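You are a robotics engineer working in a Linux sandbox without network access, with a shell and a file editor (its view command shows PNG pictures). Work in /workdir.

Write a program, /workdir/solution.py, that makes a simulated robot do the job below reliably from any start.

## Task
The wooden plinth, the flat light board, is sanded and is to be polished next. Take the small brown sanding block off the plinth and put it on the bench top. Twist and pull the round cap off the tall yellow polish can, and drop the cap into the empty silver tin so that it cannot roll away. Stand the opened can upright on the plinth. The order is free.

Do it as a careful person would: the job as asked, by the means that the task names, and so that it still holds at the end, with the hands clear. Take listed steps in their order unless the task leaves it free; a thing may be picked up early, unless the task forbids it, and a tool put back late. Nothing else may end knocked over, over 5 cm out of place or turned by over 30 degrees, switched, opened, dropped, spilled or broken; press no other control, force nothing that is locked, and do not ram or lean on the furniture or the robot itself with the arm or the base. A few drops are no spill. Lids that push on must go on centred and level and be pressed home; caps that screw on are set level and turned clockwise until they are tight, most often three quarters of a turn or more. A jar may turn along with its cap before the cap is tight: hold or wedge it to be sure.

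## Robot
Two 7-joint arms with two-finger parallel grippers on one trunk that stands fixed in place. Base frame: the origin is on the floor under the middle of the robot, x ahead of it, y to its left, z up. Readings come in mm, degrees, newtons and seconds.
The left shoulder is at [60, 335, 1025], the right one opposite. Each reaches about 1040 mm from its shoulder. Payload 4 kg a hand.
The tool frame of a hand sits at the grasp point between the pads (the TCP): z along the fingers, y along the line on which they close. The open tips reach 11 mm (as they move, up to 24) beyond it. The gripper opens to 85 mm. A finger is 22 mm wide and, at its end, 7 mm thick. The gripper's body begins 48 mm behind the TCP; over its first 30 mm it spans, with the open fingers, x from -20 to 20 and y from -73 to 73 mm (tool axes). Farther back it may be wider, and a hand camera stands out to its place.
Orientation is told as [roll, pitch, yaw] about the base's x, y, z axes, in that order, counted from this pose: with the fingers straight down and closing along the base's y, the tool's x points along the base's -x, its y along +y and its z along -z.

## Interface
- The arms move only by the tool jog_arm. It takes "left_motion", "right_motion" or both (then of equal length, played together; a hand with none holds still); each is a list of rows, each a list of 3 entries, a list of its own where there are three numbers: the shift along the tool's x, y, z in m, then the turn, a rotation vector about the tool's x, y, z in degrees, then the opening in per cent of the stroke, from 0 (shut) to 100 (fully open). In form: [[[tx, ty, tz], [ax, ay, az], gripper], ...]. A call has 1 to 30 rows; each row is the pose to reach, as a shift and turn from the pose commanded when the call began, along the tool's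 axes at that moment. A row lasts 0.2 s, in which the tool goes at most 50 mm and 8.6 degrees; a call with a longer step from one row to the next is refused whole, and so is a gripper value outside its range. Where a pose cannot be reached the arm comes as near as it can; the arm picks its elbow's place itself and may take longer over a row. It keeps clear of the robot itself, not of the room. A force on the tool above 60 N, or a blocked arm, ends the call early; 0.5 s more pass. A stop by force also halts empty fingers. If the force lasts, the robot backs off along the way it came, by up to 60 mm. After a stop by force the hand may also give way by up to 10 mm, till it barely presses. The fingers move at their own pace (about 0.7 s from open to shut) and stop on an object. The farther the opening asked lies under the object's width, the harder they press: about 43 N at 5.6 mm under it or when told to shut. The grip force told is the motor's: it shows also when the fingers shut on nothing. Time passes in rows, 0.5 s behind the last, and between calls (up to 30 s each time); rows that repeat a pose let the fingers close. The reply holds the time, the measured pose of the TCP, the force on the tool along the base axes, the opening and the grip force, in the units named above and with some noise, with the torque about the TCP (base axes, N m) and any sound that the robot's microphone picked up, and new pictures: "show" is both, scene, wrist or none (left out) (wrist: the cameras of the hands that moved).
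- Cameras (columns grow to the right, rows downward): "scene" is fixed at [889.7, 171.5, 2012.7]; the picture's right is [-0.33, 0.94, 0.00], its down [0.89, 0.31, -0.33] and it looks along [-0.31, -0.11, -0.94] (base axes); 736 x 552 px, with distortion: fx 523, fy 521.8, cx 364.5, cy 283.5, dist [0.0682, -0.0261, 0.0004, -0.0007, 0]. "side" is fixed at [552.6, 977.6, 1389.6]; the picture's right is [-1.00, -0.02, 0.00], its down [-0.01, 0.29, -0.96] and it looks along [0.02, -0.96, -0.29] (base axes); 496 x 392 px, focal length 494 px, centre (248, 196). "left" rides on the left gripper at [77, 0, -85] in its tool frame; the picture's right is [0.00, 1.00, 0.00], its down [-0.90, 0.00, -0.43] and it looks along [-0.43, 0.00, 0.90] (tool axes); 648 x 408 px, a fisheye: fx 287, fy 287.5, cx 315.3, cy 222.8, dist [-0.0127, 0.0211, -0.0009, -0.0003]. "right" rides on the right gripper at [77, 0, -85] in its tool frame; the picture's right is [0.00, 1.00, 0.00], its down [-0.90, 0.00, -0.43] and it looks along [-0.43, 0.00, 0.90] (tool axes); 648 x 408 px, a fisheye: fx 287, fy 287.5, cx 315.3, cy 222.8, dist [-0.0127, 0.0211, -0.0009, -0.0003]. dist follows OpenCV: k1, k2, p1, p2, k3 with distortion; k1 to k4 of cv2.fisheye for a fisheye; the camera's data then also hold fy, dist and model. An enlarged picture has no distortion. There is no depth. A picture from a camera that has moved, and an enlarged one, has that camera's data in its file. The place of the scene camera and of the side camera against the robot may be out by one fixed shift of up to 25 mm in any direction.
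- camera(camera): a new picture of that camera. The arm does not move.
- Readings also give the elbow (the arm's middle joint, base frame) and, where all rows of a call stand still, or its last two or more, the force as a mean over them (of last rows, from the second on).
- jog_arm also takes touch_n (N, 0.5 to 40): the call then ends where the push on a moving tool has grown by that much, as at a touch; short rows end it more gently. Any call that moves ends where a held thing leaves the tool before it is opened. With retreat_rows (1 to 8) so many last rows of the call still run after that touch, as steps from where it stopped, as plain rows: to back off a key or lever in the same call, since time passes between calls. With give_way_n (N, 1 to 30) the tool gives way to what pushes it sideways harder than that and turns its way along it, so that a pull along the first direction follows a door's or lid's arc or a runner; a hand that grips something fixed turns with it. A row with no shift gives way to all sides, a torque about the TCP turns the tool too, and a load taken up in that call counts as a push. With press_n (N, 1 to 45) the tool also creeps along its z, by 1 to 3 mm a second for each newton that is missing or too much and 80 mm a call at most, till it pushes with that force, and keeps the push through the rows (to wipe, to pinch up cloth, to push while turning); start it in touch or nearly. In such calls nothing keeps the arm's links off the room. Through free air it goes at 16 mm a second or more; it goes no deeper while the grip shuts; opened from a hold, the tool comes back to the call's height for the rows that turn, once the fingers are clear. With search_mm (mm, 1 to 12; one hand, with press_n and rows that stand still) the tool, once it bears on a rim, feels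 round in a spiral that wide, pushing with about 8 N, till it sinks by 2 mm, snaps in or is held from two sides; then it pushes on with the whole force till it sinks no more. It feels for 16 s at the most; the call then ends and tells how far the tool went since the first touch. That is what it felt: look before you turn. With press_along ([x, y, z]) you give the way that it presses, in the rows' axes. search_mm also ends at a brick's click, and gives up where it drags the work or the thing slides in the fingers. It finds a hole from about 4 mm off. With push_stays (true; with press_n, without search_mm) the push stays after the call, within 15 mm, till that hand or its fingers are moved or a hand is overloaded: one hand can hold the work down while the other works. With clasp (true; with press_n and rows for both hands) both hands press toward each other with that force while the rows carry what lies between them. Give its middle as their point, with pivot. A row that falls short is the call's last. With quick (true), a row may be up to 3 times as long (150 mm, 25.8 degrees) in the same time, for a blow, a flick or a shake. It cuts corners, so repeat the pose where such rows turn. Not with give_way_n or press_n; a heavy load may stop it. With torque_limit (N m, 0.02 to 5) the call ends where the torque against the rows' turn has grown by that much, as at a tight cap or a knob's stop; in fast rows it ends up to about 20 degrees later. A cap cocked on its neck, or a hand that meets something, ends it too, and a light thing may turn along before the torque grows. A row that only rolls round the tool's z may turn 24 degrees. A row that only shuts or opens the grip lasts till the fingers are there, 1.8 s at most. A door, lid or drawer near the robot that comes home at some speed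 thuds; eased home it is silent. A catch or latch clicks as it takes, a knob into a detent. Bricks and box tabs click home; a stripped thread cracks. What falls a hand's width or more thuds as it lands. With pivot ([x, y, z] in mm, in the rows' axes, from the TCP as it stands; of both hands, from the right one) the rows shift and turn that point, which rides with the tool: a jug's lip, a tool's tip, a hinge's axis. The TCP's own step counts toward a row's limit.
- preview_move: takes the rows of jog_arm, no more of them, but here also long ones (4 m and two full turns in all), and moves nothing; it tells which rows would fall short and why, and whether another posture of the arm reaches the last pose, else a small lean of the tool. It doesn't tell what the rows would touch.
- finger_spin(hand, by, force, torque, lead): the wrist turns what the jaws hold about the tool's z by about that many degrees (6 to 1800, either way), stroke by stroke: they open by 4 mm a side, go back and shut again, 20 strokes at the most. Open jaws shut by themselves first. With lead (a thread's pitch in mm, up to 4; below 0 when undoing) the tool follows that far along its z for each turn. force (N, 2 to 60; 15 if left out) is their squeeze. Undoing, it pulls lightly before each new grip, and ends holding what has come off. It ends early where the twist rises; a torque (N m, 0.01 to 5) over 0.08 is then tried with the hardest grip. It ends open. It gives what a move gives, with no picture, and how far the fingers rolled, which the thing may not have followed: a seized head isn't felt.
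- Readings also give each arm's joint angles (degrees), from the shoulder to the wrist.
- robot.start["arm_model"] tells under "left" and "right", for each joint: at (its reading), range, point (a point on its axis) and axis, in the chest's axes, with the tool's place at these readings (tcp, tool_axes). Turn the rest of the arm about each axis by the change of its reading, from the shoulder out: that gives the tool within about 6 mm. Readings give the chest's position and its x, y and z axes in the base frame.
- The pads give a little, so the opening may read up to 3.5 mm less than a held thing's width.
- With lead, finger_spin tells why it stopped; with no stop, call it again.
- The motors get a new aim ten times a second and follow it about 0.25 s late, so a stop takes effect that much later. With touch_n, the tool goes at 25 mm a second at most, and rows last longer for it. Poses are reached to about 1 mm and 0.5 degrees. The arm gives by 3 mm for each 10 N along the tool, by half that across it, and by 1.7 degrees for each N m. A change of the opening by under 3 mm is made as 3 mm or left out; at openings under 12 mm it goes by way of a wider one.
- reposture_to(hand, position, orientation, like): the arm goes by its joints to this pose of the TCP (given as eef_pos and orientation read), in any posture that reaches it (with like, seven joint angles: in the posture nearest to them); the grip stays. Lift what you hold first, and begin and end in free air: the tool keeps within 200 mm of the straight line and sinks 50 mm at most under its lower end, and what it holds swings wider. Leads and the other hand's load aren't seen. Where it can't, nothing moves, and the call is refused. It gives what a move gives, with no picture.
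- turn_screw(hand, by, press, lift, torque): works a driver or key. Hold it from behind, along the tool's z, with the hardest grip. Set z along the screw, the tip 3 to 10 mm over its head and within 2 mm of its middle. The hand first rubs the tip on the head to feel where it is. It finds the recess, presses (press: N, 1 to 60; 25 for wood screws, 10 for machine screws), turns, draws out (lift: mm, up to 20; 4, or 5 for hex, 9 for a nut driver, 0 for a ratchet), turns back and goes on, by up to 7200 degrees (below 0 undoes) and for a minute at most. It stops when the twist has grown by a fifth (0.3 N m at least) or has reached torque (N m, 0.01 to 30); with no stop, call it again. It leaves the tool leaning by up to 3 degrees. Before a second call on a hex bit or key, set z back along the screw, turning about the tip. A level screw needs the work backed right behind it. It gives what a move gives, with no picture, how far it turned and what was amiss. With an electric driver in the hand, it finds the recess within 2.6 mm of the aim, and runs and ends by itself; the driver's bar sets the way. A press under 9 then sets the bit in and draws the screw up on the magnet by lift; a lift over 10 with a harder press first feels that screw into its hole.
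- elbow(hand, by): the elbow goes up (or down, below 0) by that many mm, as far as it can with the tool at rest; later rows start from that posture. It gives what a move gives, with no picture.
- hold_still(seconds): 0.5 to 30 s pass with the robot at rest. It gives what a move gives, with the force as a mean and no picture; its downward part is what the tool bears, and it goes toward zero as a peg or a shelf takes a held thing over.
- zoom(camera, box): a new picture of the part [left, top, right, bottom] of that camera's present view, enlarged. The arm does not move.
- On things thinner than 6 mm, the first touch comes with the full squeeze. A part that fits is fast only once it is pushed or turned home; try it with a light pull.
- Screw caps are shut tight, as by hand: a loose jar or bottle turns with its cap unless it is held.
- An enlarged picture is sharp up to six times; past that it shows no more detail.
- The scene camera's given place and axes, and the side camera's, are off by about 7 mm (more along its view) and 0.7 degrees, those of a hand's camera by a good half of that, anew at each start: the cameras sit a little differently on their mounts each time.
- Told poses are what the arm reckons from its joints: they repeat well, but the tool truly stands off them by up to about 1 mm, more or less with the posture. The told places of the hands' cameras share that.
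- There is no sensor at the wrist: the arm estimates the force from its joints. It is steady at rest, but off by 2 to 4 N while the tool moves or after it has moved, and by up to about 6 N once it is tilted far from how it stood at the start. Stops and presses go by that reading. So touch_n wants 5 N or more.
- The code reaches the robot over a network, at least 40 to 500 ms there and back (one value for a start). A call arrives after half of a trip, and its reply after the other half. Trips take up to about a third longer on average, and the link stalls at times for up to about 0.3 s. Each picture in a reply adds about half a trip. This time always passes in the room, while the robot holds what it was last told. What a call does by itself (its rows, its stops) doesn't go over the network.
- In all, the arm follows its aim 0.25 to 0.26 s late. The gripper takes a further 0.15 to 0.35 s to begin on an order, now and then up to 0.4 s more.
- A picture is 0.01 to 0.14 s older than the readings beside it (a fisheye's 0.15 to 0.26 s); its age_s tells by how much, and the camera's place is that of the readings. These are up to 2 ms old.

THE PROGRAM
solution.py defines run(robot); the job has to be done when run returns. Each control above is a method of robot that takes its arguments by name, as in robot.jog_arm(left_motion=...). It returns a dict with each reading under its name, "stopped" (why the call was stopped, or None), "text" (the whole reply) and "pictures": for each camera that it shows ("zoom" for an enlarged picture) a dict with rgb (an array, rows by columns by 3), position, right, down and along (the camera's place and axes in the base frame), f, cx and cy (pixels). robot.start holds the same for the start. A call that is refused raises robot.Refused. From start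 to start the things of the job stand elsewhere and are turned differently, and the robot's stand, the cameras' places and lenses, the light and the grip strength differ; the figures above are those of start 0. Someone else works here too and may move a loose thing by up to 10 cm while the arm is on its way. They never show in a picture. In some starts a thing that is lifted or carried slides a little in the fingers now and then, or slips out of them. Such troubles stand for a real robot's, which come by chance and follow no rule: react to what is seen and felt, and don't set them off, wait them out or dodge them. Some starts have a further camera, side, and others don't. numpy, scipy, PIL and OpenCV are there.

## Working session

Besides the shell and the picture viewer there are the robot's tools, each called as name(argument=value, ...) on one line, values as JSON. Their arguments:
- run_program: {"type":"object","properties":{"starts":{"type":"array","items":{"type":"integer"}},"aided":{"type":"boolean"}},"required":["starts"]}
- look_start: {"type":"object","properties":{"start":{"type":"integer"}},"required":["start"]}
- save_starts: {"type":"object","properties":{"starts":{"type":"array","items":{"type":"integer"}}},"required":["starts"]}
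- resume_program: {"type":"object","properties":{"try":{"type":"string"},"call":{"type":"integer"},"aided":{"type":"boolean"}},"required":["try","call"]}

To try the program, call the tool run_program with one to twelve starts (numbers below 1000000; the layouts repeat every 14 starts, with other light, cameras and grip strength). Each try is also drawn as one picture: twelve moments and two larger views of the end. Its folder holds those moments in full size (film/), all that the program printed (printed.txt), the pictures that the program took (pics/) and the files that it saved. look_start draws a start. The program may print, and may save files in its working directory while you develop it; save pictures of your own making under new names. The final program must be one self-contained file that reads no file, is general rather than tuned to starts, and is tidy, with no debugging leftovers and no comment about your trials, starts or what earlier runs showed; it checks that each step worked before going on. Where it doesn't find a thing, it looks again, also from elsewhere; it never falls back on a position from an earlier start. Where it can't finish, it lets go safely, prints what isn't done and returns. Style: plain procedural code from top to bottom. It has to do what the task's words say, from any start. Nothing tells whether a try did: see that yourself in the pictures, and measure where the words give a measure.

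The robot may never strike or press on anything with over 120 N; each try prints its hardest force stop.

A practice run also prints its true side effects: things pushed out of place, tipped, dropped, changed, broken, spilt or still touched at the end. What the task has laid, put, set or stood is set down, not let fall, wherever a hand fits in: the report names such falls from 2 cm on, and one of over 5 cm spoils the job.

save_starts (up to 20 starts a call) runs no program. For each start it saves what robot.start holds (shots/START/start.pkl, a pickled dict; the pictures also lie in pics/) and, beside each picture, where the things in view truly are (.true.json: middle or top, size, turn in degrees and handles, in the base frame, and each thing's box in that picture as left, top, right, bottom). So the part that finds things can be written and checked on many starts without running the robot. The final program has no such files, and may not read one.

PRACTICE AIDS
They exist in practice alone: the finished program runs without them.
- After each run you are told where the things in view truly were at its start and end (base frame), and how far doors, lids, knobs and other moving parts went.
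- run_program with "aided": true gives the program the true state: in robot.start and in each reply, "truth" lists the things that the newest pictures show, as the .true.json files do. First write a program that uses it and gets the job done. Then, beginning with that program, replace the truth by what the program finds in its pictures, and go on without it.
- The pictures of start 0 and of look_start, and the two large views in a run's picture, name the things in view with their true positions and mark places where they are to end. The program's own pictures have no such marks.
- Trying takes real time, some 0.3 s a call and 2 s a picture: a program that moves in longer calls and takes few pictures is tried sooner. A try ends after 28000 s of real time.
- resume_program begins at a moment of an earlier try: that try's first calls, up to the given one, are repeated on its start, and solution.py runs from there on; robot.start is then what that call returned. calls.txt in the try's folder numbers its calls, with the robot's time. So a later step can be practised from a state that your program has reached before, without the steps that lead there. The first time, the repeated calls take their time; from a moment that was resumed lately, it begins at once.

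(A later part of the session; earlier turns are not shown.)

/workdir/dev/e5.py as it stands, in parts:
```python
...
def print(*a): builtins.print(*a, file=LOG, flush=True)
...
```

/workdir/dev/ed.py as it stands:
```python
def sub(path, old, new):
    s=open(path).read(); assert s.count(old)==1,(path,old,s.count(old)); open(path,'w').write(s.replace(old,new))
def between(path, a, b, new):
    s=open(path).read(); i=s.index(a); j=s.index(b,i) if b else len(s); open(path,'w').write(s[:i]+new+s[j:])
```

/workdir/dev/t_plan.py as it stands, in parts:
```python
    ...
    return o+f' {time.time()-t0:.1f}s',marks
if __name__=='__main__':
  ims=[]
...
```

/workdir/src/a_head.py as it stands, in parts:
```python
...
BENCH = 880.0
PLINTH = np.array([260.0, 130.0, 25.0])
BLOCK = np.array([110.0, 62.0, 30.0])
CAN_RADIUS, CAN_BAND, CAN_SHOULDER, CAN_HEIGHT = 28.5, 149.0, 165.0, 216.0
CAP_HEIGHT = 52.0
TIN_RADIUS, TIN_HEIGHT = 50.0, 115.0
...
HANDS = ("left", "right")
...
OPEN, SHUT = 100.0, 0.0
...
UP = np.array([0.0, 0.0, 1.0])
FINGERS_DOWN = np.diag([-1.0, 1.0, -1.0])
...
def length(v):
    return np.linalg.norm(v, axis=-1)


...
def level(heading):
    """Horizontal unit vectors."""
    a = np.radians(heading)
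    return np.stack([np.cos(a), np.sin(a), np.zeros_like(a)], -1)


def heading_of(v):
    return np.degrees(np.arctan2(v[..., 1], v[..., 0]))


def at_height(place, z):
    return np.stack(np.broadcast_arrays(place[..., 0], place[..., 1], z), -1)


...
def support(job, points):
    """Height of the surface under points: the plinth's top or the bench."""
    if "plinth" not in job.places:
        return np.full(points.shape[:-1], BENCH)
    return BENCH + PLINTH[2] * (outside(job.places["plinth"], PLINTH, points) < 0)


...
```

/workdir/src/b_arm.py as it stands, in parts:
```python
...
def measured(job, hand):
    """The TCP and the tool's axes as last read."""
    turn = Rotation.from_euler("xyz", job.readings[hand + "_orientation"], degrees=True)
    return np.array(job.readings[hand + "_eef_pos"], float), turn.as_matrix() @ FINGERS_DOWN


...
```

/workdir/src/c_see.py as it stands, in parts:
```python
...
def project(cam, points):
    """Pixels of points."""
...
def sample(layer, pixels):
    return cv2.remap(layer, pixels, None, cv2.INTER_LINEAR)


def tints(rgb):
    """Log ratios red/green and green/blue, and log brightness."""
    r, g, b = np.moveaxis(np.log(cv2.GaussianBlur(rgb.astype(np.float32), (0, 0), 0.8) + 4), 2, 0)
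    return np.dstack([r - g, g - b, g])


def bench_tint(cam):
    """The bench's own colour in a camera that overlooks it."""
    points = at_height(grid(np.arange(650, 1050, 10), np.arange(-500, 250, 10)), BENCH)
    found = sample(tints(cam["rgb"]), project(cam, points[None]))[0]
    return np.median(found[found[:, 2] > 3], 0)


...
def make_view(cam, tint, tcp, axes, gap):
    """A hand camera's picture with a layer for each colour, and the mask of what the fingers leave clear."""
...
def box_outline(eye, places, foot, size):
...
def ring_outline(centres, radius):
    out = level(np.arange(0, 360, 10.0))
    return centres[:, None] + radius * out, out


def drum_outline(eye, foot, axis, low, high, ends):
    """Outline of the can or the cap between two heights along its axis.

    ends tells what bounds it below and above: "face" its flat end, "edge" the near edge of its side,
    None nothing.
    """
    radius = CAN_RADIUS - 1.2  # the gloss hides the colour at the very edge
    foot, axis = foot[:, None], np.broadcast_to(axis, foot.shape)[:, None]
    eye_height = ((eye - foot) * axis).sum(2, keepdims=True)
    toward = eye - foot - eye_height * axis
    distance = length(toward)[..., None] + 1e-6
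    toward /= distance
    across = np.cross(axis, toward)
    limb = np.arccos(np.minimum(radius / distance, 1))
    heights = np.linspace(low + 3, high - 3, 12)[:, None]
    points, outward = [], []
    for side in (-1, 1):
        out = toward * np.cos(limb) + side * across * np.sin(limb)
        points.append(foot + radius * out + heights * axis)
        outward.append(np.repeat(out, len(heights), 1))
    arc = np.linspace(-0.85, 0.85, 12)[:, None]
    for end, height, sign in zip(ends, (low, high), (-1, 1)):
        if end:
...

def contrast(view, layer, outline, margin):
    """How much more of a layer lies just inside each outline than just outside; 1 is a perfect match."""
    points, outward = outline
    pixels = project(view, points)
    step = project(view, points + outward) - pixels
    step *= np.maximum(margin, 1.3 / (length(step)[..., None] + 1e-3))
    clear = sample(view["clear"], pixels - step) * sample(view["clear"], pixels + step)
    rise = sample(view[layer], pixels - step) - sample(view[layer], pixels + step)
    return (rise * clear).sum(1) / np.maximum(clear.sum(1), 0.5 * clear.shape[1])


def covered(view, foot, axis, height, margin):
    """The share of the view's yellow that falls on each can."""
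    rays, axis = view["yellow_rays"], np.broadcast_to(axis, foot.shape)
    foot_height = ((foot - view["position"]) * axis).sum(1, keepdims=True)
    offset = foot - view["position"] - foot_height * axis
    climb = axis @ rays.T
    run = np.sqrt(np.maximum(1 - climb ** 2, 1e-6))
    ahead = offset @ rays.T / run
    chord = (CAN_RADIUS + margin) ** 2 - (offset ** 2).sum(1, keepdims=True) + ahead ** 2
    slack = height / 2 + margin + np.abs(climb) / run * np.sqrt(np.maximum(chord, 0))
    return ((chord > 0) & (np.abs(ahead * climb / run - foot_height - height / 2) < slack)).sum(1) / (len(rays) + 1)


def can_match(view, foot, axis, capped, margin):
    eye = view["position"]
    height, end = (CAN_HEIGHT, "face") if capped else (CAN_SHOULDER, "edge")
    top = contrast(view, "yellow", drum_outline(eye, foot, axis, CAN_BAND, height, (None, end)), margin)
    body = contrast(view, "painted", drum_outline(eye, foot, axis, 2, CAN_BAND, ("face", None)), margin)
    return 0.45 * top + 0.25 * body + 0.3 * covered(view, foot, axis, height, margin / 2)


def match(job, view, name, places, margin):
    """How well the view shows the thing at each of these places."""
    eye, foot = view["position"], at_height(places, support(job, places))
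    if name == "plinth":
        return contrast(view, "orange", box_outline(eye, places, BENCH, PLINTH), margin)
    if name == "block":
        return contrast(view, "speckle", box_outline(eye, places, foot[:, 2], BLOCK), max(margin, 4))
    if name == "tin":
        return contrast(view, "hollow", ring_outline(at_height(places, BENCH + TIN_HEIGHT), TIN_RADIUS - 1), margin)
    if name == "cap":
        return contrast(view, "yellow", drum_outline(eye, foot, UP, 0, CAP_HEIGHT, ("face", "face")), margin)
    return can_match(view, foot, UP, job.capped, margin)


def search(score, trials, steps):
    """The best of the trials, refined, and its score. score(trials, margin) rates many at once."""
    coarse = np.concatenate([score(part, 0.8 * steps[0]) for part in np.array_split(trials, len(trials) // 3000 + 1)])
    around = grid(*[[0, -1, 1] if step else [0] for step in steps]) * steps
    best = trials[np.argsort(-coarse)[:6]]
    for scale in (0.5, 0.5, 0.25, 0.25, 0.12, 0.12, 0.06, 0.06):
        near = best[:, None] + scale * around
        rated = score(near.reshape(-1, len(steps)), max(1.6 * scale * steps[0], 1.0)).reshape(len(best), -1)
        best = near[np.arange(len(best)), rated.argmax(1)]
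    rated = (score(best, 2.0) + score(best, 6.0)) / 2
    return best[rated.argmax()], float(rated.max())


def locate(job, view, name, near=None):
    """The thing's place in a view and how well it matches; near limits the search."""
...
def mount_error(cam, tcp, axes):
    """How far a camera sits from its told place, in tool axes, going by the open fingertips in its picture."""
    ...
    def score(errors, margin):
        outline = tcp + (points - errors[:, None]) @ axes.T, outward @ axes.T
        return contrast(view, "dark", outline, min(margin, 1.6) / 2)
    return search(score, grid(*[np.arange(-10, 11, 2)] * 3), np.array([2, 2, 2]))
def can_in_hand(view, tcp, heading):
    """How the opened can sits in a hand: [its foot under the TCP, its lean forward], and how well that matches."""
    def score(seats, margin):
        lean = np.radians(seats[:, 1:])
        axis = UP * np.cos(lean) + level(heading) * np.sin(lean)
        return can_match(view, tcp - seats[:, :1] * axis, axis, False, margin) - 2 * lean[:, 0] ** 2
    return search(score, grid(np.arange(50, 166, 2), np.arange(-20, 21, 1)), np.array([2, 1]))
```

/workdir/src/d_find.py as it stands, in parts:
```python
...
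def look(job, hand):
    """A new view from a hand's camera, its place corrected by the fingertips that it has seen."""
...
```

```bash
cd /workdir && grep -v "^ *jog" runs/008_start1/log.txt | cut -c1-200 | awk '/> stand_can/{c++} c==1' | head -70; grep -A45 "> twist_and_pull" runs/008_start1/log.txt | cut -c1-210 | head -50
```

```text
> stand_can [] t 301.5
  > approach ['left', 'can'] t 301.5
    > plan_can ['left', 'can'] t 301.5
      = [ 648.7 -240.2 1030.   -44.3   25. ]
    . v72l plinth [818.8 222.2   2.3] q 0.73
    . v73r plinth [819.9 233.8   0.7] q 0.92
    . v72l can [ 618.8 -205.8    0. ] q 0.40
    . v73r can [ 648.6 -240.2    0. ] q 0.52
    . v72l tin [ 668.3 -225.6    0. ] q 0.36
    . v73r tin [ 668.3 -224.6    0. ] q 0.44
    . v72l block [ 812.4 -105.   -25. ] q 0.75
    . v73r block [ 815.9 -103.   -23.4] q 0.85
    . v72l can [ 618.8 -205.8    0. ] q 0.40
    > plan_can ['left', 'can'] t 307.4
      = [ 648.7 -240.2 1030.   -44.3   25. ]
    . v74l plinth [817.9 222.9   1.4] q 0.76
    . v75r plinth [818.9 234.8   0. ] q 0.91
    . v74l can [ 614.7 -201.1    0. ] q 0.41
    . v75r can [ 648.6 -240.2    0. ] q 0.52
    . v74l tin [ 669.2 -225.6    0. ] q 0.37
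    . v75r tin [ 668.3 -225.1    0. ] q 0.39
    . v74l block [ 813.4 -105.1  -24.8] q 0.79
    . v75r block [ 815.9 -103.   -24.8] q 0.83
    . v74l can [ 614.7 -201.1    0. ] q 0.41
    > plan_can ['left', 'can'] t 311.0
      = [ 648.7 -240.2 1030.   -44.3   25. ]
    . v76l plinth [817.9 223.2   1.6] q 0.75
    . v77r plinth [819.4 234.8   0. ] q 0.92
    . v76l can [ 614.7 -201.1    0. ] q 0.40
    . v77r can [ 648.6 -240.6    0. ] q 0.52
    . v76l tin [ 668.8 -225.6    0. ] q 0.37
    . v77r tin [ 668.3 -225.1    0. ] q 0.48
    . v76l block [ 811.5 -105.5  -23.4] q 0.78
    . v77r block [ 815.  -102.5  -24. ] q 0.82
    . v76l can [ 614.7 -201.1    0. ] q 0.40
    > plan_can ['left', 'can'] t 313.7
      = [ 648.7 -240.2 1030.   -44.3   25. ]
    . v78l plinth [818.9 223.8   0.7] q 0.76
    . v79r plinth [819.9 234.3   0. ] q 0.92
    . v78l can [ 618.8 -205.3    0. ] q 0.41
    . v79r can [ 648.6 -240.6    0. ] q 0.52
    . v78l tin [ 668.8 -226.     0. ] q 0.37
    . v79r tin [ 668.2 -224.7    0. ] q 0.41
    . v78l block [ 813.9 -105.5  -26.3] q 0.79
    . v79r block [ 815.9 -103.5  -22.6] q 0.83
    . v78l can [ 618.8 -205.3    0. ] q 0.41
    > plan_can ['left', 'can'] t 316.6
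      = [ 648.7 -240.2 1030.   -44.3   25. ]
    . v80l plinth [818.  223.4   1.4] q 0.76
    . v81r plinth [818.9 234.8   0. ] q 0.92
    . v80l can [ 614.7 -201.1    0. ] q 0.40
    . v81r can [ 648.6 -240.2    0. ] q 0.52
    . v80l tin [ 669.2 -226.     0. ] q 0.36
    . v81r tin [ 668.3 -224.5    0. ] q 0.43
    . v80l block [ 813.5 -105.   -26.3] q 0.78
    . v81r block [ 815.9 -103.5  -23.3] q 0.75
    . v80l can [ 614.7 -201.1    0. ] q 0.40
    !! approach Trouble('the can is not where the left hand goes for it')
  !! stand_can Trouble('the can is not where the left hand goes for it')
> let_go ['right'] t 319.4
> let_go ['left'] t 324.1
> survey [] t 331.6
  . v82l plinth [821.9 229.3   0. ] q 0.92
  . v83r plinth [820.4 233.    0. ] q 0.87
  . v82l can [566.4 -44.6   0. ] q 0.44
  . v83r can [ 613.6 -257.3    0. ] q 0.29
  > find ['can'] t 331.6
    . v84r can [ 626.8 -228.6    0. ] q 0.45
    . v84r can [ 631.7 -244.     0. ] q 0.44
    . v85l can [850.5 134.    0. ] q 0.01
  > twist_and_pull [] t 214.6
    jog r [ 601.3  -97.4 1072.    -1.6   50. ] n 16 err [1.4 1.1 0.4] F [1.3, 2.3, 1.7] w 56.0 q [  4  24 -44  93  59  52 -75] t 218.7 
    jog l [605.8 -99.3 948.  -38.6  15. ] n 4 err [-0.8 -1.7  1.2] F [1.1, -3.5, 0.0] w 56.0 q [ 52  45  20 117   5 -56 -16] t 220.3 
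    jog r [ 601.3  -97.4 1076.    -0.9   50. ] n 4 err [ 1.2  0.5 -3.5] F [0.6, 3.8, -3.5] w 56.0 q [  3  23 -45  94  59  51 -74] t 220.3 
    jog l [605.8 -99.3 946.  -38.6  15. ] n 4 err [-0.9 -2.5  3.5] F [-0.2, -3.8, 3.0] w 56.0 q [ 52  45  20 117   5 -56 -16] t 222.0 
    jog r [ 601.3  -97.4 1080.    -0.2   50. ] n 4 err [ 1.5 -0.2 -7.2] F [2.7, 2.4, -8.2] w 56.0 q [  2  23 -45  93  58  51 -73] t 222.0 
    jog l [605.8 -99.3 944.  -38.6  15. ] n 4 err [-0.4 -2.8  6.6] F [-1.9, -3.3, 6.0] w 56.0 q [ 52  45  20 117   5 -56 -16] t 223.7 
    jog r [ 601.3  -97.4 1084.     0.5   50. ] n 4 err [ 1.1 -0.5 -9.8] F [2.3, 2.0, -12.7] w 56.0 q [  2  23 -46  93  57  51 -71] t 223.7 
    jog l [605.8 -99.3 942.  -38.6  15. ] n 4 err [-0.  -3.2 10.5] F [-1.1, -2.1, 10.0] w 56.0 q [ 52  45  20 117   4 -57 -16] t 225.3 
    jog r [ 601.3  -97.4 1088.     1.2   50. ] n 4 err [  1.6  -0.8 -12.2] F [2.9, 3.8, -13.8] w 56.0 q [  1  23 -46  93  57  50 -70] t 225.3 
    jog l [605.8 -99.3 940.  -38.6  15. ] n 4 err [ 1.  -0.5  8.2] F [-0.4, 0.0, 6.7] w 56.0 q [ 52  46  20 117   5 -58 -16] t 227.0  heard: pop
    jog r [ 601.3  -97.4 1092.     1.9   50. ] n 4 err [ 1.5 -1.1 -0.1] F [1.1, 1.2, -1.2] w 56.0 q [  0  22 -47  92  55  51 -67] t 227.0  heard: pop
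    jog l [605.8 -99.3 950.  -38.6  15. ] n 6 err [-1.1 -0.5 -1.6] F [2.4, -0.2, -4.8] w 56.0 q [ 52  45  19 117   5 -56 -16] t 229.8 
    jog r [ 601.3  -97.4 1132.     1.9   50. ] n 6 err [ 1.5 -1.5 -0.5] F [0.4, -0.6, -1.2] w 56.0 q [ -2  21 -50  86  52  56 -62] t 229.8 
    jog r [ 601.3  -97.4 1132.     1.9   50. ] n 2 err [ 1.4 -1.5 -0.4] F [0.4, -0.5, -1.2] w 56.0 q [ -2  21 -50  86  52  56 -62] t 231.1 
  > drop_cap ['right'] t 231.1
    > approach ['right', 'tin'] t 231.1
      > plan_tin ['right', 'tin'] t 231.1
        = [ 669.6 -226.5 1052.    10.1   50. ]
      jog r [ 561.3 -245.8 1137.    10.1   50. ] n 7 err [ 1.1 -1.3 -0.2] F [1.6, 0.8, -0.7] w 56.0 q [-57   6 -70 101  11  37  -8] t 233.5 
      . v57l plinth [866.5 210.6  14.3] q 0.13
      . v58r plinth [822.5 235.    0. ] q 0.90
      . v57l tin [ 657.6 -351.6    0. ] q 0.22
      . v58r tin [ 671.2 -224.     0. ] q 0.91
      . v57l block [828.  -86.6   1.4] q 0.40
      . v58r block [ 818.  -103.6  -24.1] q 0.85
      . v58r tin [ 671.2 -224.     0. ] q 0.91
      jog r [ 582.6 -239.8 1097.    10.1   50. ] n 4 err [ 1.2 -1.2 -0.3] F [1.5, -1.0, -2.0] w 56.0 q [-42  12 -60 104  25  32 -22] t 236.8 
      . v59l plinth [853.5 211.9  10.7] q 0.12
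      . v60r plinth [823.  235.5   0. ] q 0.90
      . v59l tin [ 657.2 -349.1    0. ] q 0.23
      . v60r tin [ 671.7 -224.     0. ] q 0.94
      . v59l block [ 807.1 -108.6  -87.8] q 0.44
      . v60r block [ 818.5 -103.1  -24.1] q 0.87
      . v60r tin [ 671.6 -224.     0. ] q 0.94
      jog r [ 602.7 -236.3 1067.    10.1   50. ] n 3 err [ 0.9 -1.  -0.3] F [0.8, 0.5, 0.3] w 56.0 q [-32  16 -52 105  34  28 -29] t 239.9 
      . v61l plinth [867.9 212.   13.6] q 0.13
      . v62r plinth [821.8 235.5  -0.7] q 0.89
      . v61l tin [ 657.1 -346.1    0. ] q 0.25
      . v62r tin [ 672.1 -223.1    0. ] q 0.88
      . v61l block [ 807.5 -110.   -87.8] q 0.42
      . v62r block [ 819.  -103.6  -24.1] q 0.82
      . v62r tin [ 672.7 -225.5    0. ] q 0.88
      jog r [ 625.4 -233.9 1052.    10.1   50. ] n 3 err [ 0.9 -1.1 -0.6] F [0.4, 1.2, -1.5] w 56.0 q [-27  19 -47 103  39  27 -33] t 242.9 
      . v63l plinth [893.8 215.   18.8] q 0.14
      . v64r plinth [821.8 236.    0. ] q 0.89
```

```bash
cd /workdir && cat > dev/lib.py <<'E'
import pickle,sys,glob,time,re,os
for f in sorted(glob.glob('/workdir/src/*.py')): exec(open(f).read())
np.set_printoptions(precision=1, suppress=True, linewidth=200)
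def load(run,n):
    d=pickle.load(open(f'/workdir/runs/{run}/v{n:03d}.pkl','rb'))
    cam=dict(d['cam'],rgb=cv2.imdecode(d['jpg'],1)); hand=d['hand']
    job=SimpleNamespace(readings=d['readings'],pose=d['pose'],held=d['held'],seat=d['seat'],tint=d['tint'],places=d['places'],capped=d['capped'],mount_errors={h:[np.zeros(3)]*5 for h in HANDS},cap_in_tin=False,robot=SimpleNamespace(camera=lambda camera:dict(pictures={hand:cam})))
    job.opening={h:OPEN for h in HANDS}
    v=look(job,hand); v['hand']=hand
    return job,v
def tile(ims,cols,out='/workdir/view/a.png',scale=1):
    ims=list(ims)
    while len(ims)%cols: ims.append(ims[0]*0)
    im=np.vstack([np.hstack(ims[i:i+cols]) for i in range(0,len(ims),cols)])
    cv2.imwrite(out,cv2.resize(im,None,fx=scale,fy=scale,interpolation=cv2.INTER_AREA if scale<1 else cv2.INTER_CUBIC)[...,::-1])
def dots(im,v,pts,col=(255,0,0)):
    for p in project(v,pts.reshape(-1,3)): cv2.circle(im,(int(round(p[0])),int(round(p[1]))),1,col,-1)
if __name__=='__main__':
    ims=[]
    for a in sys.argv[2:]:
        if ':' in a: run,a=a.split(':')
        job,v=load(run,int(a)); im=v['rgb'].copy(); im[v['clear']<0.5]=im[v['clear']<0.5]//2+np.uint8([0,0,60])
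        cv2.putText(im,f'{run} v{a}',(5,15),0,0.5,(255,255,255)); ims.append(im)
    tile(ims,int(sys.argv[1]))
E
python3 dev/lib.py 2 008_start0:32 34 008_start1:70 71 72 73 82 83; grep -B3 -A3 "v70\|v71" runs/008_start1/log.txt | cut -c1-200
```

```text
    . v69l can [850. 134.   0.] q 0.01
    . v69l can [ 660.  -157.1    0. ] q 0.49
    jog l [ 643.8  -20.1 1200.   -14.4   40. ] n 9 err [-0.4 -2.4  3. ] F [1.6, -1.2, -1.5] w 85.1 q [ 18  24 -36  72  50  50 -51] t 293.7 
    . v70l can [ 650.  -182.5    0. ] q 0.11
    . v70l can [ 664.4 -223.     0. ] q 0.46
    jog l [ 410.  300. 1320.  -15.   45.] n 15 err [-0.2 -0.3  0.6] F [1.2, -1.2, -2.2] w 85.1 q [-10 -21   1  88 -19  72  26] t 298.3 
    jog r [ 640.  -303.  1200.     1.4   40. ] n 11 err [-0.  -0.1 -2. ] F [-0.1, 0.1, 0.0] w 84.8 q [18  4 16 94  0 32 -1] t 301.5 
    . v71r can [ 648.6 -240.4    0. ] q 0.52
    . v71r can [ 648.7 -240.2    0. ] q 0.52
  = {'plinth': array([821.9, 229.3,   0. ]), 'can': array([ 648.7, -240.2,    0. ]), 'tin': array([ 669.2, -225.1,    0. ]), 'block': array([ 817.9, -102.5,  -23.4])} bench [ 525. -955. 1145.  535.] c
> stand_can [] t 301.5
  > approach ['left', 'can'] t 301.5
```

View /workdir/view/a.png

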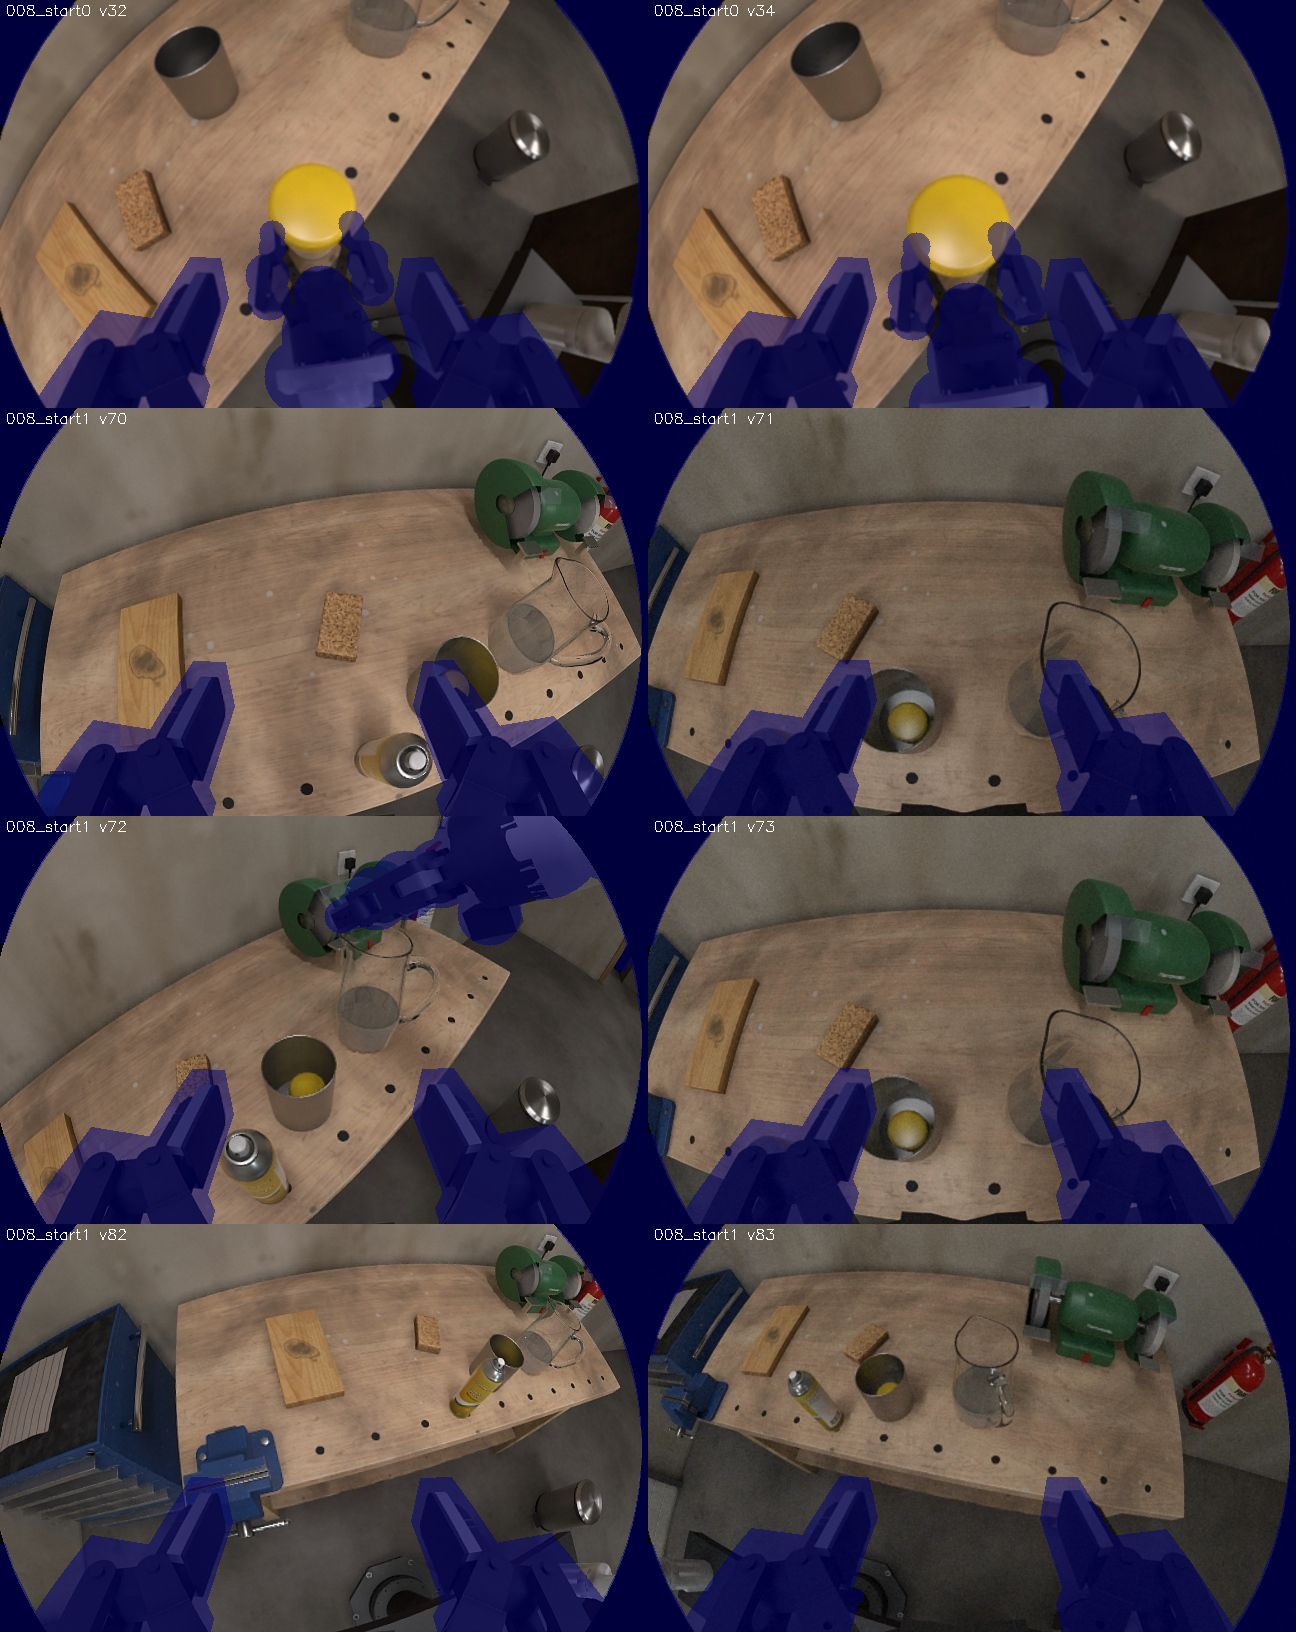

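```bash
cd /workdir && cat > dev/t_open.py <<'E'
import sys; sys.path.insert(0,'dev')
from lib import *
def old(f):
    d=pickle.load(open(f,'rb')); return d
f=sorted(glob.glob('runs/006_start0/look*'))
print(len(f)); d=old(f[-1]); print(d.keys(), d['W'].keys(), d['W']['can'], d['W']['cap'])
ims=[]
def crop(v,p):
    c=project(v,np.array([p[0],p[1],p[2]+100.])); r=int(1.3*287*110/length(v['position']-[p[0],p[1],p[2]+100]))
    M=np.array([[100/r,0,100-c[0]*100/r],[0,100/r,100-c[1]*100/r]])
    w=lambda a:cv2.warpAffine(a,M,(200,200),flags=cv2.INTER_CUBIC)
    g=lambda a:(np.clip(w(a),0,1)*255).astype(np.uint8)
    t=tints(v['rgb'])-job.tint[v['hand']]
    return np.hstack([w(v['rgb']),np.dstack([g(v['yellow']),g(v['grey']),g(v['hollow'])]),np.dstack([g(t[...,1]/0.6),g(t[...,1]/0.6),g(-t[...,1]/0.3)]),np.dstack([g(t[...,0]/0.2),g(-t[...,0]/0.2),g(-t[...,0]/0.2)])])
for n in (66,67,68,70,72,82,83,84):
    job,v=load('008_start1',n); ims.append(crop(v,[600,-95,880]))
tile(ims,2)
E
python3 dev/t_open.py; cat dev/t_see.py
```

```text
46
dict_keys(['stopped', 'text', 'taken', 'truth', 'pictures', 'W', 'now']) dict_keys(['block', 'can', 'cap', 'tin', 'plinth', 'vice', 'jug']) {'name': 'furniture polish can', 'centre': [820.0, 110.0, 1002.0], 'size': [57.0, 57.0, 195.0], 'yaw': 132.0, 'tilt': 0, 'foot_top_z': [905.0, 1100.0]} {'name': 'lid', 'centre': [842.0, -256.0, 910.0], 'size': [57.0, 57.0, 52.0], 'yaw': 90.0, 'tilt': 0, 'foot_top_z': [884.0, 936.0]}
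import pickle,sys,glob,time
exec(open('src/a_head.py').read()); exec(open('src/b_see.py').read())
def axes_of(rpy): return Rotation.from_euler('xyz', rpy, degrees=True).as_matrix() @ FINGERS_DOWN
def load(f,tint):
    r=pickle.load(open(f,'rb')); h,c=list(r['pictures'].items())[0]; n=r['now']
    if h not in tint: tint[h]=bench_tint(c)
    return r,h,make_view(c,tint[h],np.array(n[h+'_eef_pos']),axes_of(n[h+'_orientation']),n[h+'_gripper_width'])
if __name__=='__main__':
  names=sys.argv[1].split(','); pat=sys.argv[2].split(','); glob_=len(sys.argv)>3
  for s in range(12):
    tint={}; 
    for f in sorted(glob.glob(f'runs/006_start{s}/look*_[lr]*.pkl')):
        k=f.split('look')[1][:3]
        if k not in pat+['002','004']: continue
        r,h,v=load(f,tint)
        if k not in pat: continue
        W=r['W']; T={n:np.r_[t['centre'][:2],(t.get('yaw',0)+90)%180-90] for n,t in W.items()}
        job=SimpleNamespace(places={'plinth':T['plinth']},capped=abs(W['cap']['centre'][2]-W['can']['centre'][2]-93)<5)
        o=f'{s:2d} {k} {h[0]}'
        for n in names:
            t0=time.time(); p,q=locate(job,v,n,None if glob_ else T[n]+[13,-21,5]); e=p-T[n]
            o+=f' | {n} {e[0]:6.1f} {e[1]:6.1f}'+(f' {e[2]:5.1f}' if n in('block','plinth') else '')+f' q{q:.2f} {time.time()-t0:.1f}s'
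        print(o)
```

View /workdir/view/a.png

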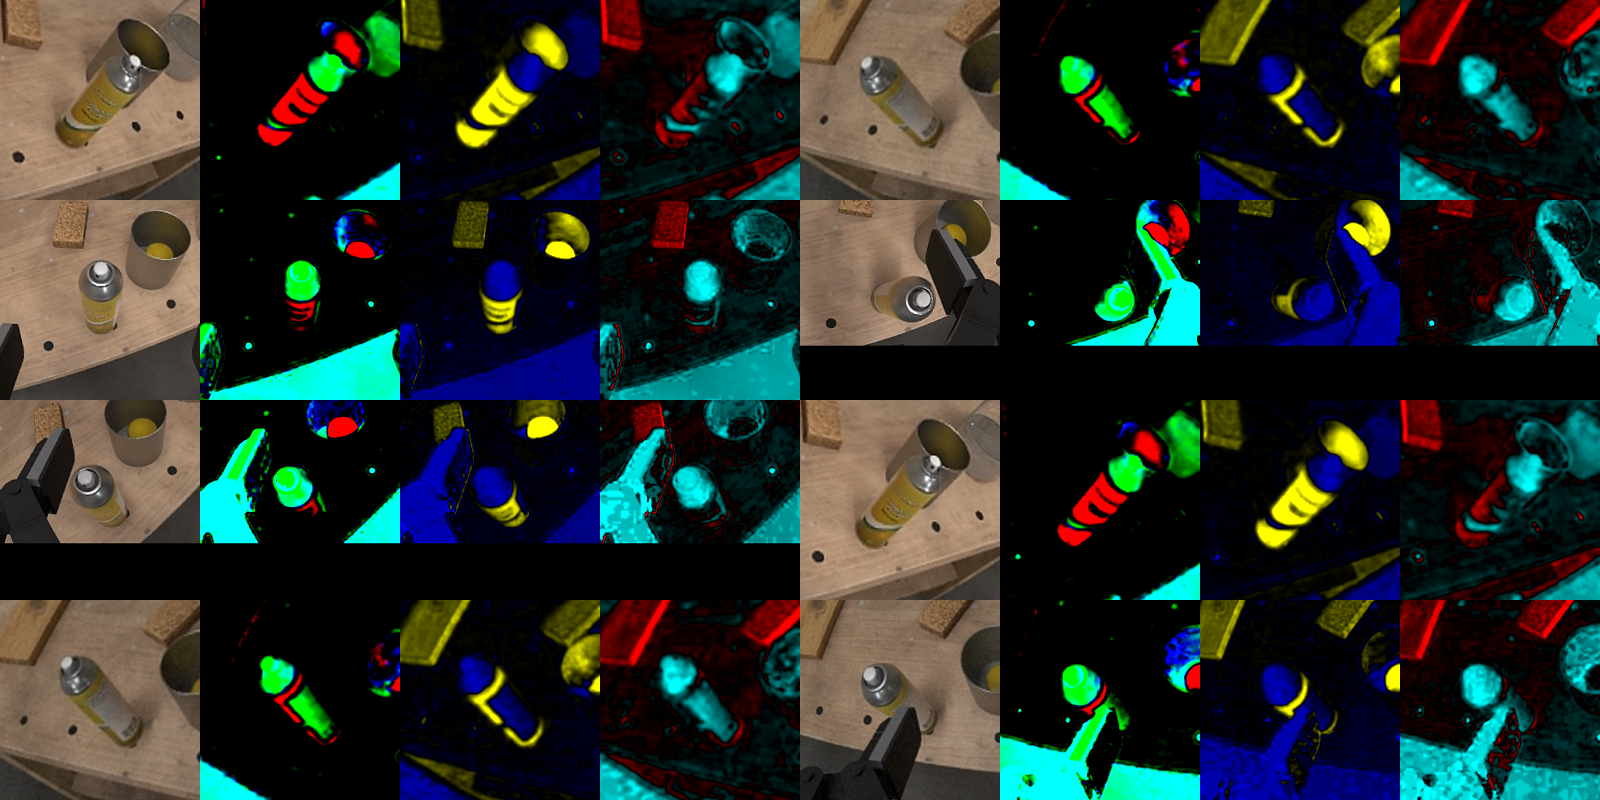

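```bash
cd /workdir && cat > dev/t_open.py <<'E'
import sys; sys.path.insert(0,'dev')
from lib import *
ims=[]
for s in (0,3,5,7):
  fs=sorted(glob.glob(f'runs/006_start{s}/look*_[lr]*.pkl'))
  for f in fs[-8:]:
    d=pickle.load(open(f,'rb')); h,c=list(d['pictures'].items())[0]; W=d['W']
    if 'cap' not in W or abs(W['cap']['centre'][2]-W['can']['centre'][2]-93)<5: continue
    foot=np.r_[W['can']['centre'][:2],W['can']['foot_top_z'][0]]
    dist=length(foot[:2]-c['position'][:2])
    if dist<120 or dist>520: continue
    n=d['now']; axes=Rotation.from_euler('xyz', n[h+'_orientation'], degrees=True).as_matrix() @ FINGERS_DOWN
    e,q=mount_error(c,np.array(n[h+'_eef_pos']),axes)
    if q>0.5: c=dict(c,position=c['position']+axes@e)
    hd=heading_of(foot-c['position'])
    hs=np.arange(220,-10,-0.5); us=np.arange(-45,45,0.5)
    # billboard through the axis, and near surface
    P=foot+hs[:,None,None]*UP-us[None,:,None]*level(hd+90)
    depth=np.sqrt(np.maximum(28.5**2-us**2,0))[None,:,None]*level(hd)
    im=sample(c['rgb'],project(c,P-depth))
    for z in range(0,220,10): cv2.line(im,(0,(220-z)*2),(14 if z%50 else 30,(220-z)*2),(255,0,0))
    for u in (-28.5,28.5): cv2.line(im,(int(90+2*u),0),(int(90+2*u),460),(0,0,255))
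    cv2.putText(im,f"{dist:.0f} {c['position'][2]-foot[2]:.0f} q{q:.1f}",(30,12),0,0.45,(255,255,255))
    ims.append(im)
print(len(ims)); tile(ims[:16],8)
E
python3 dev/t_open.py
```

```text
13
```

View /workdir/view/a.png

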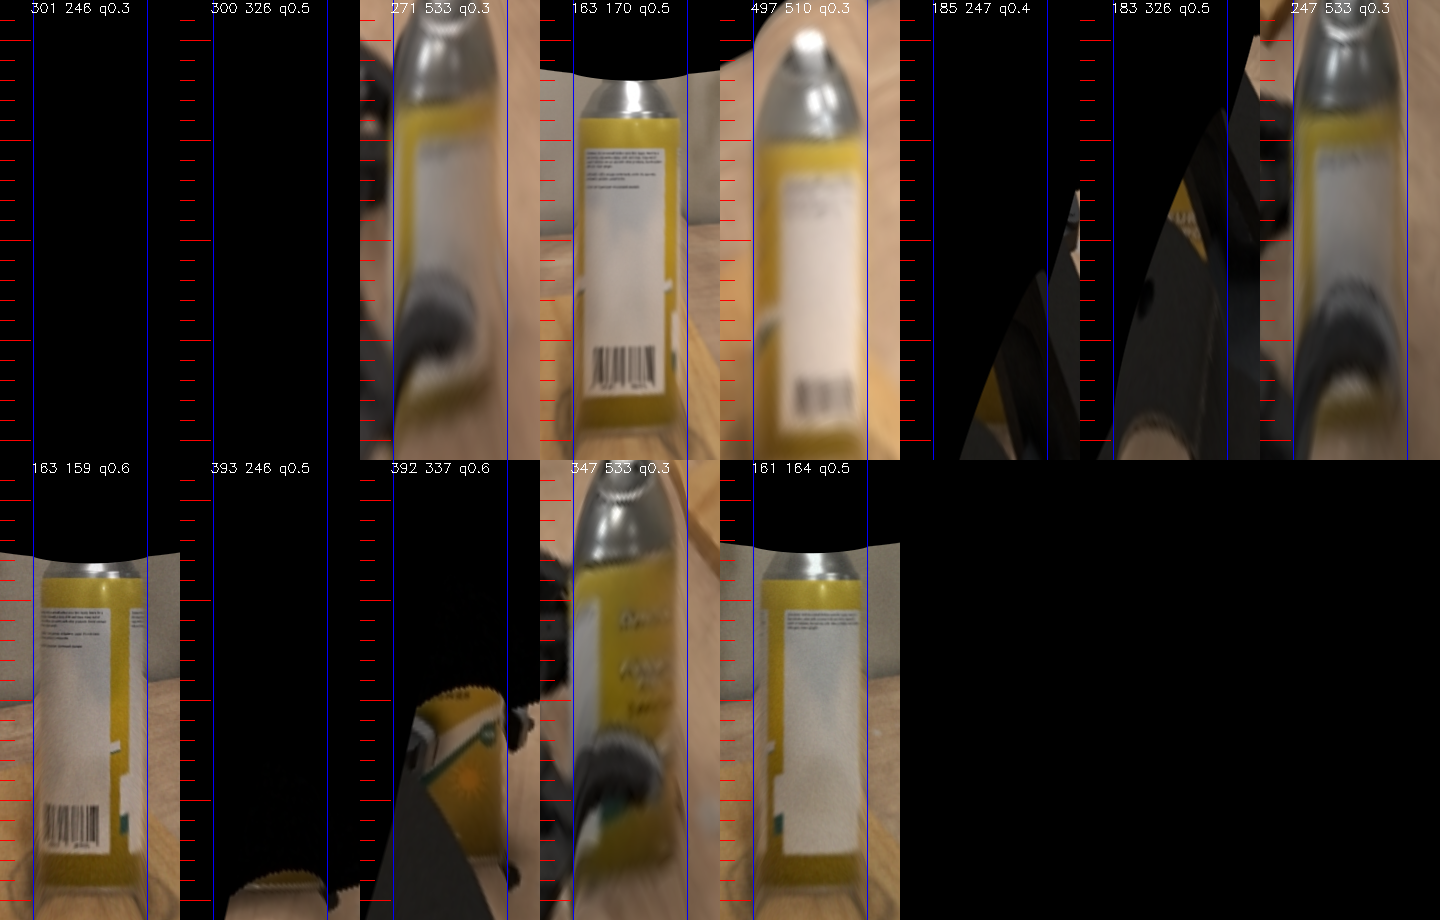

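```bash
cd /workdir && python3 - <<'E'
import sys; sys.path.insert(0,'dev')
from ed import *
sub('src/a_head.py','28.5, 149.0, 165.0, 216.0','28.5, 146.0, 161.0, 216.0')
C='src/c_see.py'
between(C,'def contrast(','def covered','''def dome_outline(eye, foot, axis):
    """Outline of the opened can's bare top: part of a ball, cut off where the label ends."""
    centre = (foot + (CAN_SHOULDER - 3) * axis)[:, None]
    sight = (centre - eye) / length(centre - eye)[..., None]
    across = np.cross(sight, np.broadcast_to(axis, foot.shape)[:, None])
    across /= length(across)[..., None] + 1e-9
    arc = np.linspace(-1.3, 1.3, 16)[:, None]
    out = np.cross(across, sight) * np.cos(arc) + across * np.sin(arc)
    rim, down = drum_outline(eye, foot, axis, CAN_SHOULDER, CAN_HEIGHT, ("edge", None))
    return np.hstack([centre + (CAN_RADIUS - 2) * out, rim[:, -12:]]), np.hstack([out, down[:, -12:]])


def contrast(view, margin, **outlines):
    """How much more of the named layers lies just inside the outlines than just outside; 1 is a perfect match."""
    rises, clears = [], []
    for layer, (points, outward) in outlines.items():
        pixels = project(view, points)
        step = project(view, points + outward) - pixels
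        step *= np.maximum(margin, 1.3 / (length(step)[..., None] + 1e-3))
        clears.append(sample(view["clear"], pixels - step) * sample(view["clear"], pixels + step))
        rises.append(sample(view[layer], pixels - step) - sample(view[layer], pixels + step))
    rise, clear = np.hstack(rises), np.hstack(clears)
    return (rise * clear).sum(1) / np.maximum(clear.sum(1), 0.5 * clear.shape[1])


''')
between(C,'def can_match(','def search','''def can_match(view, foot, axis, capped, margin):
    eye = view["position"]
    body = drum_outline(eye, foot, axis, 6, CAN_BAND, ("face", None))
    if not capped:
        band = drum_outline(eye, foot, axis, CAN_BAND, CAN_SHOULDER, (None, "edge"), 4)
        return contrast(view, margin, painted=body, yellow=band, grey=dome_outline(eye, foot, axis))
    top = drum_outline(eye, foot, axis, CAN_BAND, CAN_HEIGHT, (None, "face"))
    return (0.45 * contrast(view, margin, yellow=top) + 0.25 * contrast(view, margin, painted=body)
            + 0.3 * covered(view, foot, axis, CAN_HEIGHT, margin / 2))


def match(job, view, name, places, margin):
    """How well the view shows the thing at each of these places."""
    eye, foot = view["position"], at_height(places, support(job, places))
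    if name == "plinth":
        return contrast(view, margin, orange=box_outline(eye, places, BENCH, PLINTH))
    if name == "block":
        return contrast(view, max(margin, 4), speckle=box_outline(eye, places, foot[:, 2], BLOCK))
    if name == "tin":
        return contrast(view, margin, hollow=ring_outline(at_height(places, BENCH + TIN_HEIGHT), TIN_RADIUS - 1))
    if name == "cap":
        return contrast(view, margin, yellow=drum_outline(eye, foot, UP, 0, CAP_HEIGHT, ("face", "face")))
    return can_match(view, foot, UP, job.capped, margin)


''')
sub(C,'low, high, ends):','low, high, ends, rungs=12):')
sub(C,'high - 3, 12)','high - 3, rungs)')
sub(C,'contrast(view, "dark", outline, min(margin, 1.6) / 2)','contrast(view, min(margin, 1.6) / 2, dark=outline)')
E
cat > dev/t_open.py <<'E'
import sys; sys.path.insert(0,'dev')
from lib import *
def axes_of(rpy): return Rotation.from_euler('xyz', rpy, degrees=True).as_matrix() @ FINGERS_DOWN
for s in range(12):
  fs=sorted(glob.glob(f'runs/006_start{s}/look*_[lr]*.pkl')); tint={}; o=f'{s:2d}'; err={h:[] for h in HANDS}
  for f in fs:
    d=pickle.load(open(f,'rb')); h,c=list(d['pictures'].items())[0]; W=d['W']; n=d['now']
    if h not in tint: tint[h]=bench_tint(c)
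    tcp,axes=np.array(n[h+'_eef_pos']),axes_of(n[h+'_orientation'])
    if n[h+'_gripper_width']>83 and len(err[h])<3:
        e,q=mount_error(c,tcp,axes)
        if q>0.5: err[h].append(e)
    if 'cap' not in W or abs(W['cap']['centre'][2]-W['can']['centre'][2]-93)<5: continue
    if err[h]: c=dict(c,position=c['position']+axes@np.median(err[h],0))
    foot=np.r_[W['can']['centre'][:2],W['can']['foot_top_z'][0]]
    v=make_view(c,tint[h],tcp,axes,n[h+'_gripper_width'])
    job=SimpleNamespace(places={'plinth':np.r_[W['plinth']['centre'][:2],W['plinth']['yaw']]},capped=False)
    if h=='left' and n['left_gripper_width']<70:
        r,q=can_in_hand(v,tcp,heading_of(axes[:,2])); o+=f' |H {r[0]-(tcp[2]-foot[2]):.0f} {r[1]:.0f}({W["can"]["tilt"]}) {q:.2f}'
    elif n['left_gripper_width']>70:
        p,q=locate(job,v,'can'); o+=f' |{h[0]}{length(foot-c["position"]):.0f} {(p[:2]-foot[:2]).round()} {q:.2f}'
  print(o)
for n in (66,67,68,69,70,71,72,73,82,83,84,85):
    job,v=load('008_start1',n); p,q=locate(job,v,'can'); job.capped=True; print(n,(p-[600,-95,0]).round(),round(q,2),round(locate(job,v,'can')[1],2),end=' | ')
E
python3 dev/t_open.py
```

```text
 0 |H 2 4(0) 0.64 |H 2 4(1) 0.63 |H 2 3(0) 0.61 |H 3 3(0) 0.62 |l233 [-0.  2.] 0.50 |l710 [-6.  2.] 0.40
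 1 |H 9 10(0) 0.43 |H 5 7(0) 0.41 |H -2 8(5) 0.49 |H -0 9(6) 0.49 |l248 [ 0. -0.] 0.66 |l682 [2. 1.] 0.42
 2 |H 2 1(0) 0.49 |H -5 -3(0) 0.42 |H -3 -2(1) 0.47 |H 0 -1(0) 0.46 |l278 [-2.  2.] 0.49 |l787 [-5.  6.] 0.38
 3 |H -1 0(0) 0.37 |H -0 3(1) 0.36 |H -1 -0(0) 0.41 |H -1 1(0) 0.38 |l224 [-0.  0.] 0.63 |l787 [-3.  2.] 0.40
 4 |H 1 4(0) 0.35 |H 1 4(0) 0.37 |H 2 4(0) 0.57 |H 2 3(0) 0.55 |l225 [1. 1.] 0.67 |l642 [-2.  2.] 0.39
 5 |H 1 2(0) 0.67 |H 2 2(0) 0.66 |H 2 4(0) 0.57 |H 2 3(0) 0.62 |l230 [0. 1.] 0.60 |l808 [-3.  3.] 0.35
 6 |H 1 3(0) 0.60 |H 1 4(1) 0.59 |H 2 4(0) 0.58 |H 2 4(0) 0.61 |l239 [-1. -1.] 0.62 |l721 [-5. -1.] 0.45
 7
 8 |H 0 6(1) 0.37 |H 0 5(1) 0.35 |H -0 2(0) 0.46 |H 0 2(0) 0.46 |l226 [ 1. -0.] 0.64 |l768 [4. 2.] 0.52
 9 |H 1 3(1) 0.64 |H 0 2(1) 0.63 |H 1 2(0) 0.68 |H 1 2(0) 0.71 |l227 [-2.  0.] 0.71 |l709 [-5. -1.] 0.44
10 |H -0 1(0) 0.65 |H -0 2(0) 0.64 |H 1 4(0) 0.69 |H 0 2(0) 0.76 |l225 [-0. -1.] 0.68 |l752 [-4.  2.] 0.45
11 |H 0 2(0) 0.53 |H 0 4(1) 0.53 |H -1 2(1) 0.59 |H -0 2(0) 0.60 |l227 [ 3. -0.] 0.64 |l667 [ 4. -5.] 0.44
66 [ 4. -4.  0.] 0.37 0.48 | 67 [ 3. -0.  0.] 0.28 0.22 | 68 [4. 4. 0.] 0.2 0.27 | 69 [-2. -5.  0.] 0.32 0.4 | 70 [ 69. 452.   0.] 0.15 0.47 | 71 [  92. -141.    0.] 0.17 0.48 | 72 [0. 1. 0.] 0.15 0.33 | 73 [  92. -142.    0.] 0.17 0.47 | 82 [-1. -7.  0.] 0.34 0.48 | 83 [ 2. -0.  0.] 0.29 0.22 | 84 [-0.  3.  0.] 0.26 0.39 | 85 [-1. -6.  0.] 0.32 0.39 | 
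```

```bash
cd /workdir && cat > dev/t_o2.py <<'E'
import sys; sys.path.insert(0,'dev')
from lib import *
ims=[]
for n in (66,67,68,69,72,84):
    job,v=load('008_start1',n); p,q=locate(job,v,'can'); foot=at_height(p[None],BENCH); eye=v['position']
    parts=dict(painted=drum_outline(eye, foot, UP, 6, CAN_BAND, ("face", None)),yellow=drum_outline(eye, foot, UP, CAN_BAND, CAN_SHOULDER, (None, "edge"), 4),grey=dome_outline(eye, foot, UP))
    print(n,{k:[round(float(contrast(v,m,**{k:o})[0]),2) for m in (2,6,10)] for k,o in parts.items()})
    c=project(v,foot[0]+100*UP); r=55
    M=np.array([[200/r,0,200-c[0]*200/r],[0,200/r,200-c[1]*200/r]])
    w=lambda a:cv2.warpAffine(a,M,(400,400),flags=cv2.INTER_CUBIC)
    g=lambda a:(np.clip(w(a),0,1)*255).astype(np.uint8)
    a=w(v['rgb']); b=np.dstack([g(v['yellow']),g(v['grey']),g(v['hollow'])])
    for k,(pts,_) in parts.items():
        for px in project(v,pts[0]):
            x=M@np.r_[px,1]
            for im in (a,b): cv2.circle(im,(int(x[0]),int(x[1])),2,(255,255,255) if k=='grey' else (0,80,255),-1)
    ims+= [a,b]
tile(ims,4)
E
python3 dev/t_o2.py
```

```text
66 {'painted': [0.38, 0.45, 0.66], 'yellow': [0.01, 0.11, 0.35], 'grey': [0.37, 0.68, 0.81]}
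67 {'painted': [0.26, 0.14, 0.12], 'yellow': [0.23, 0.32, 0.27], 'grey': [0.26, 0.52, 0.78]}
68 {'painted': [0.13, 0.17, 0.18], 'yellow': [0.04, 0.07, 0.14], 'grey': [0.28, 0.47, 0.63]}
69 {'painted': [0.05, 0.06, 0.08], 'yellow': [0.0, 0.04, 0.26], 'grey': [0.38, 0.83, 0.76]}
72 {'painted': [0.05, 0.04, 0.12], 'yellow': [0.13, 0.16, 0.14], 'grey': [0.34, 0.37, 0.45]}
84 {'painted': [0.0, 0.06, 0.11], 'yellow': [0.0, 0.0, 0.03], 'grey': [0.42, 0.76, 0.81]}
```

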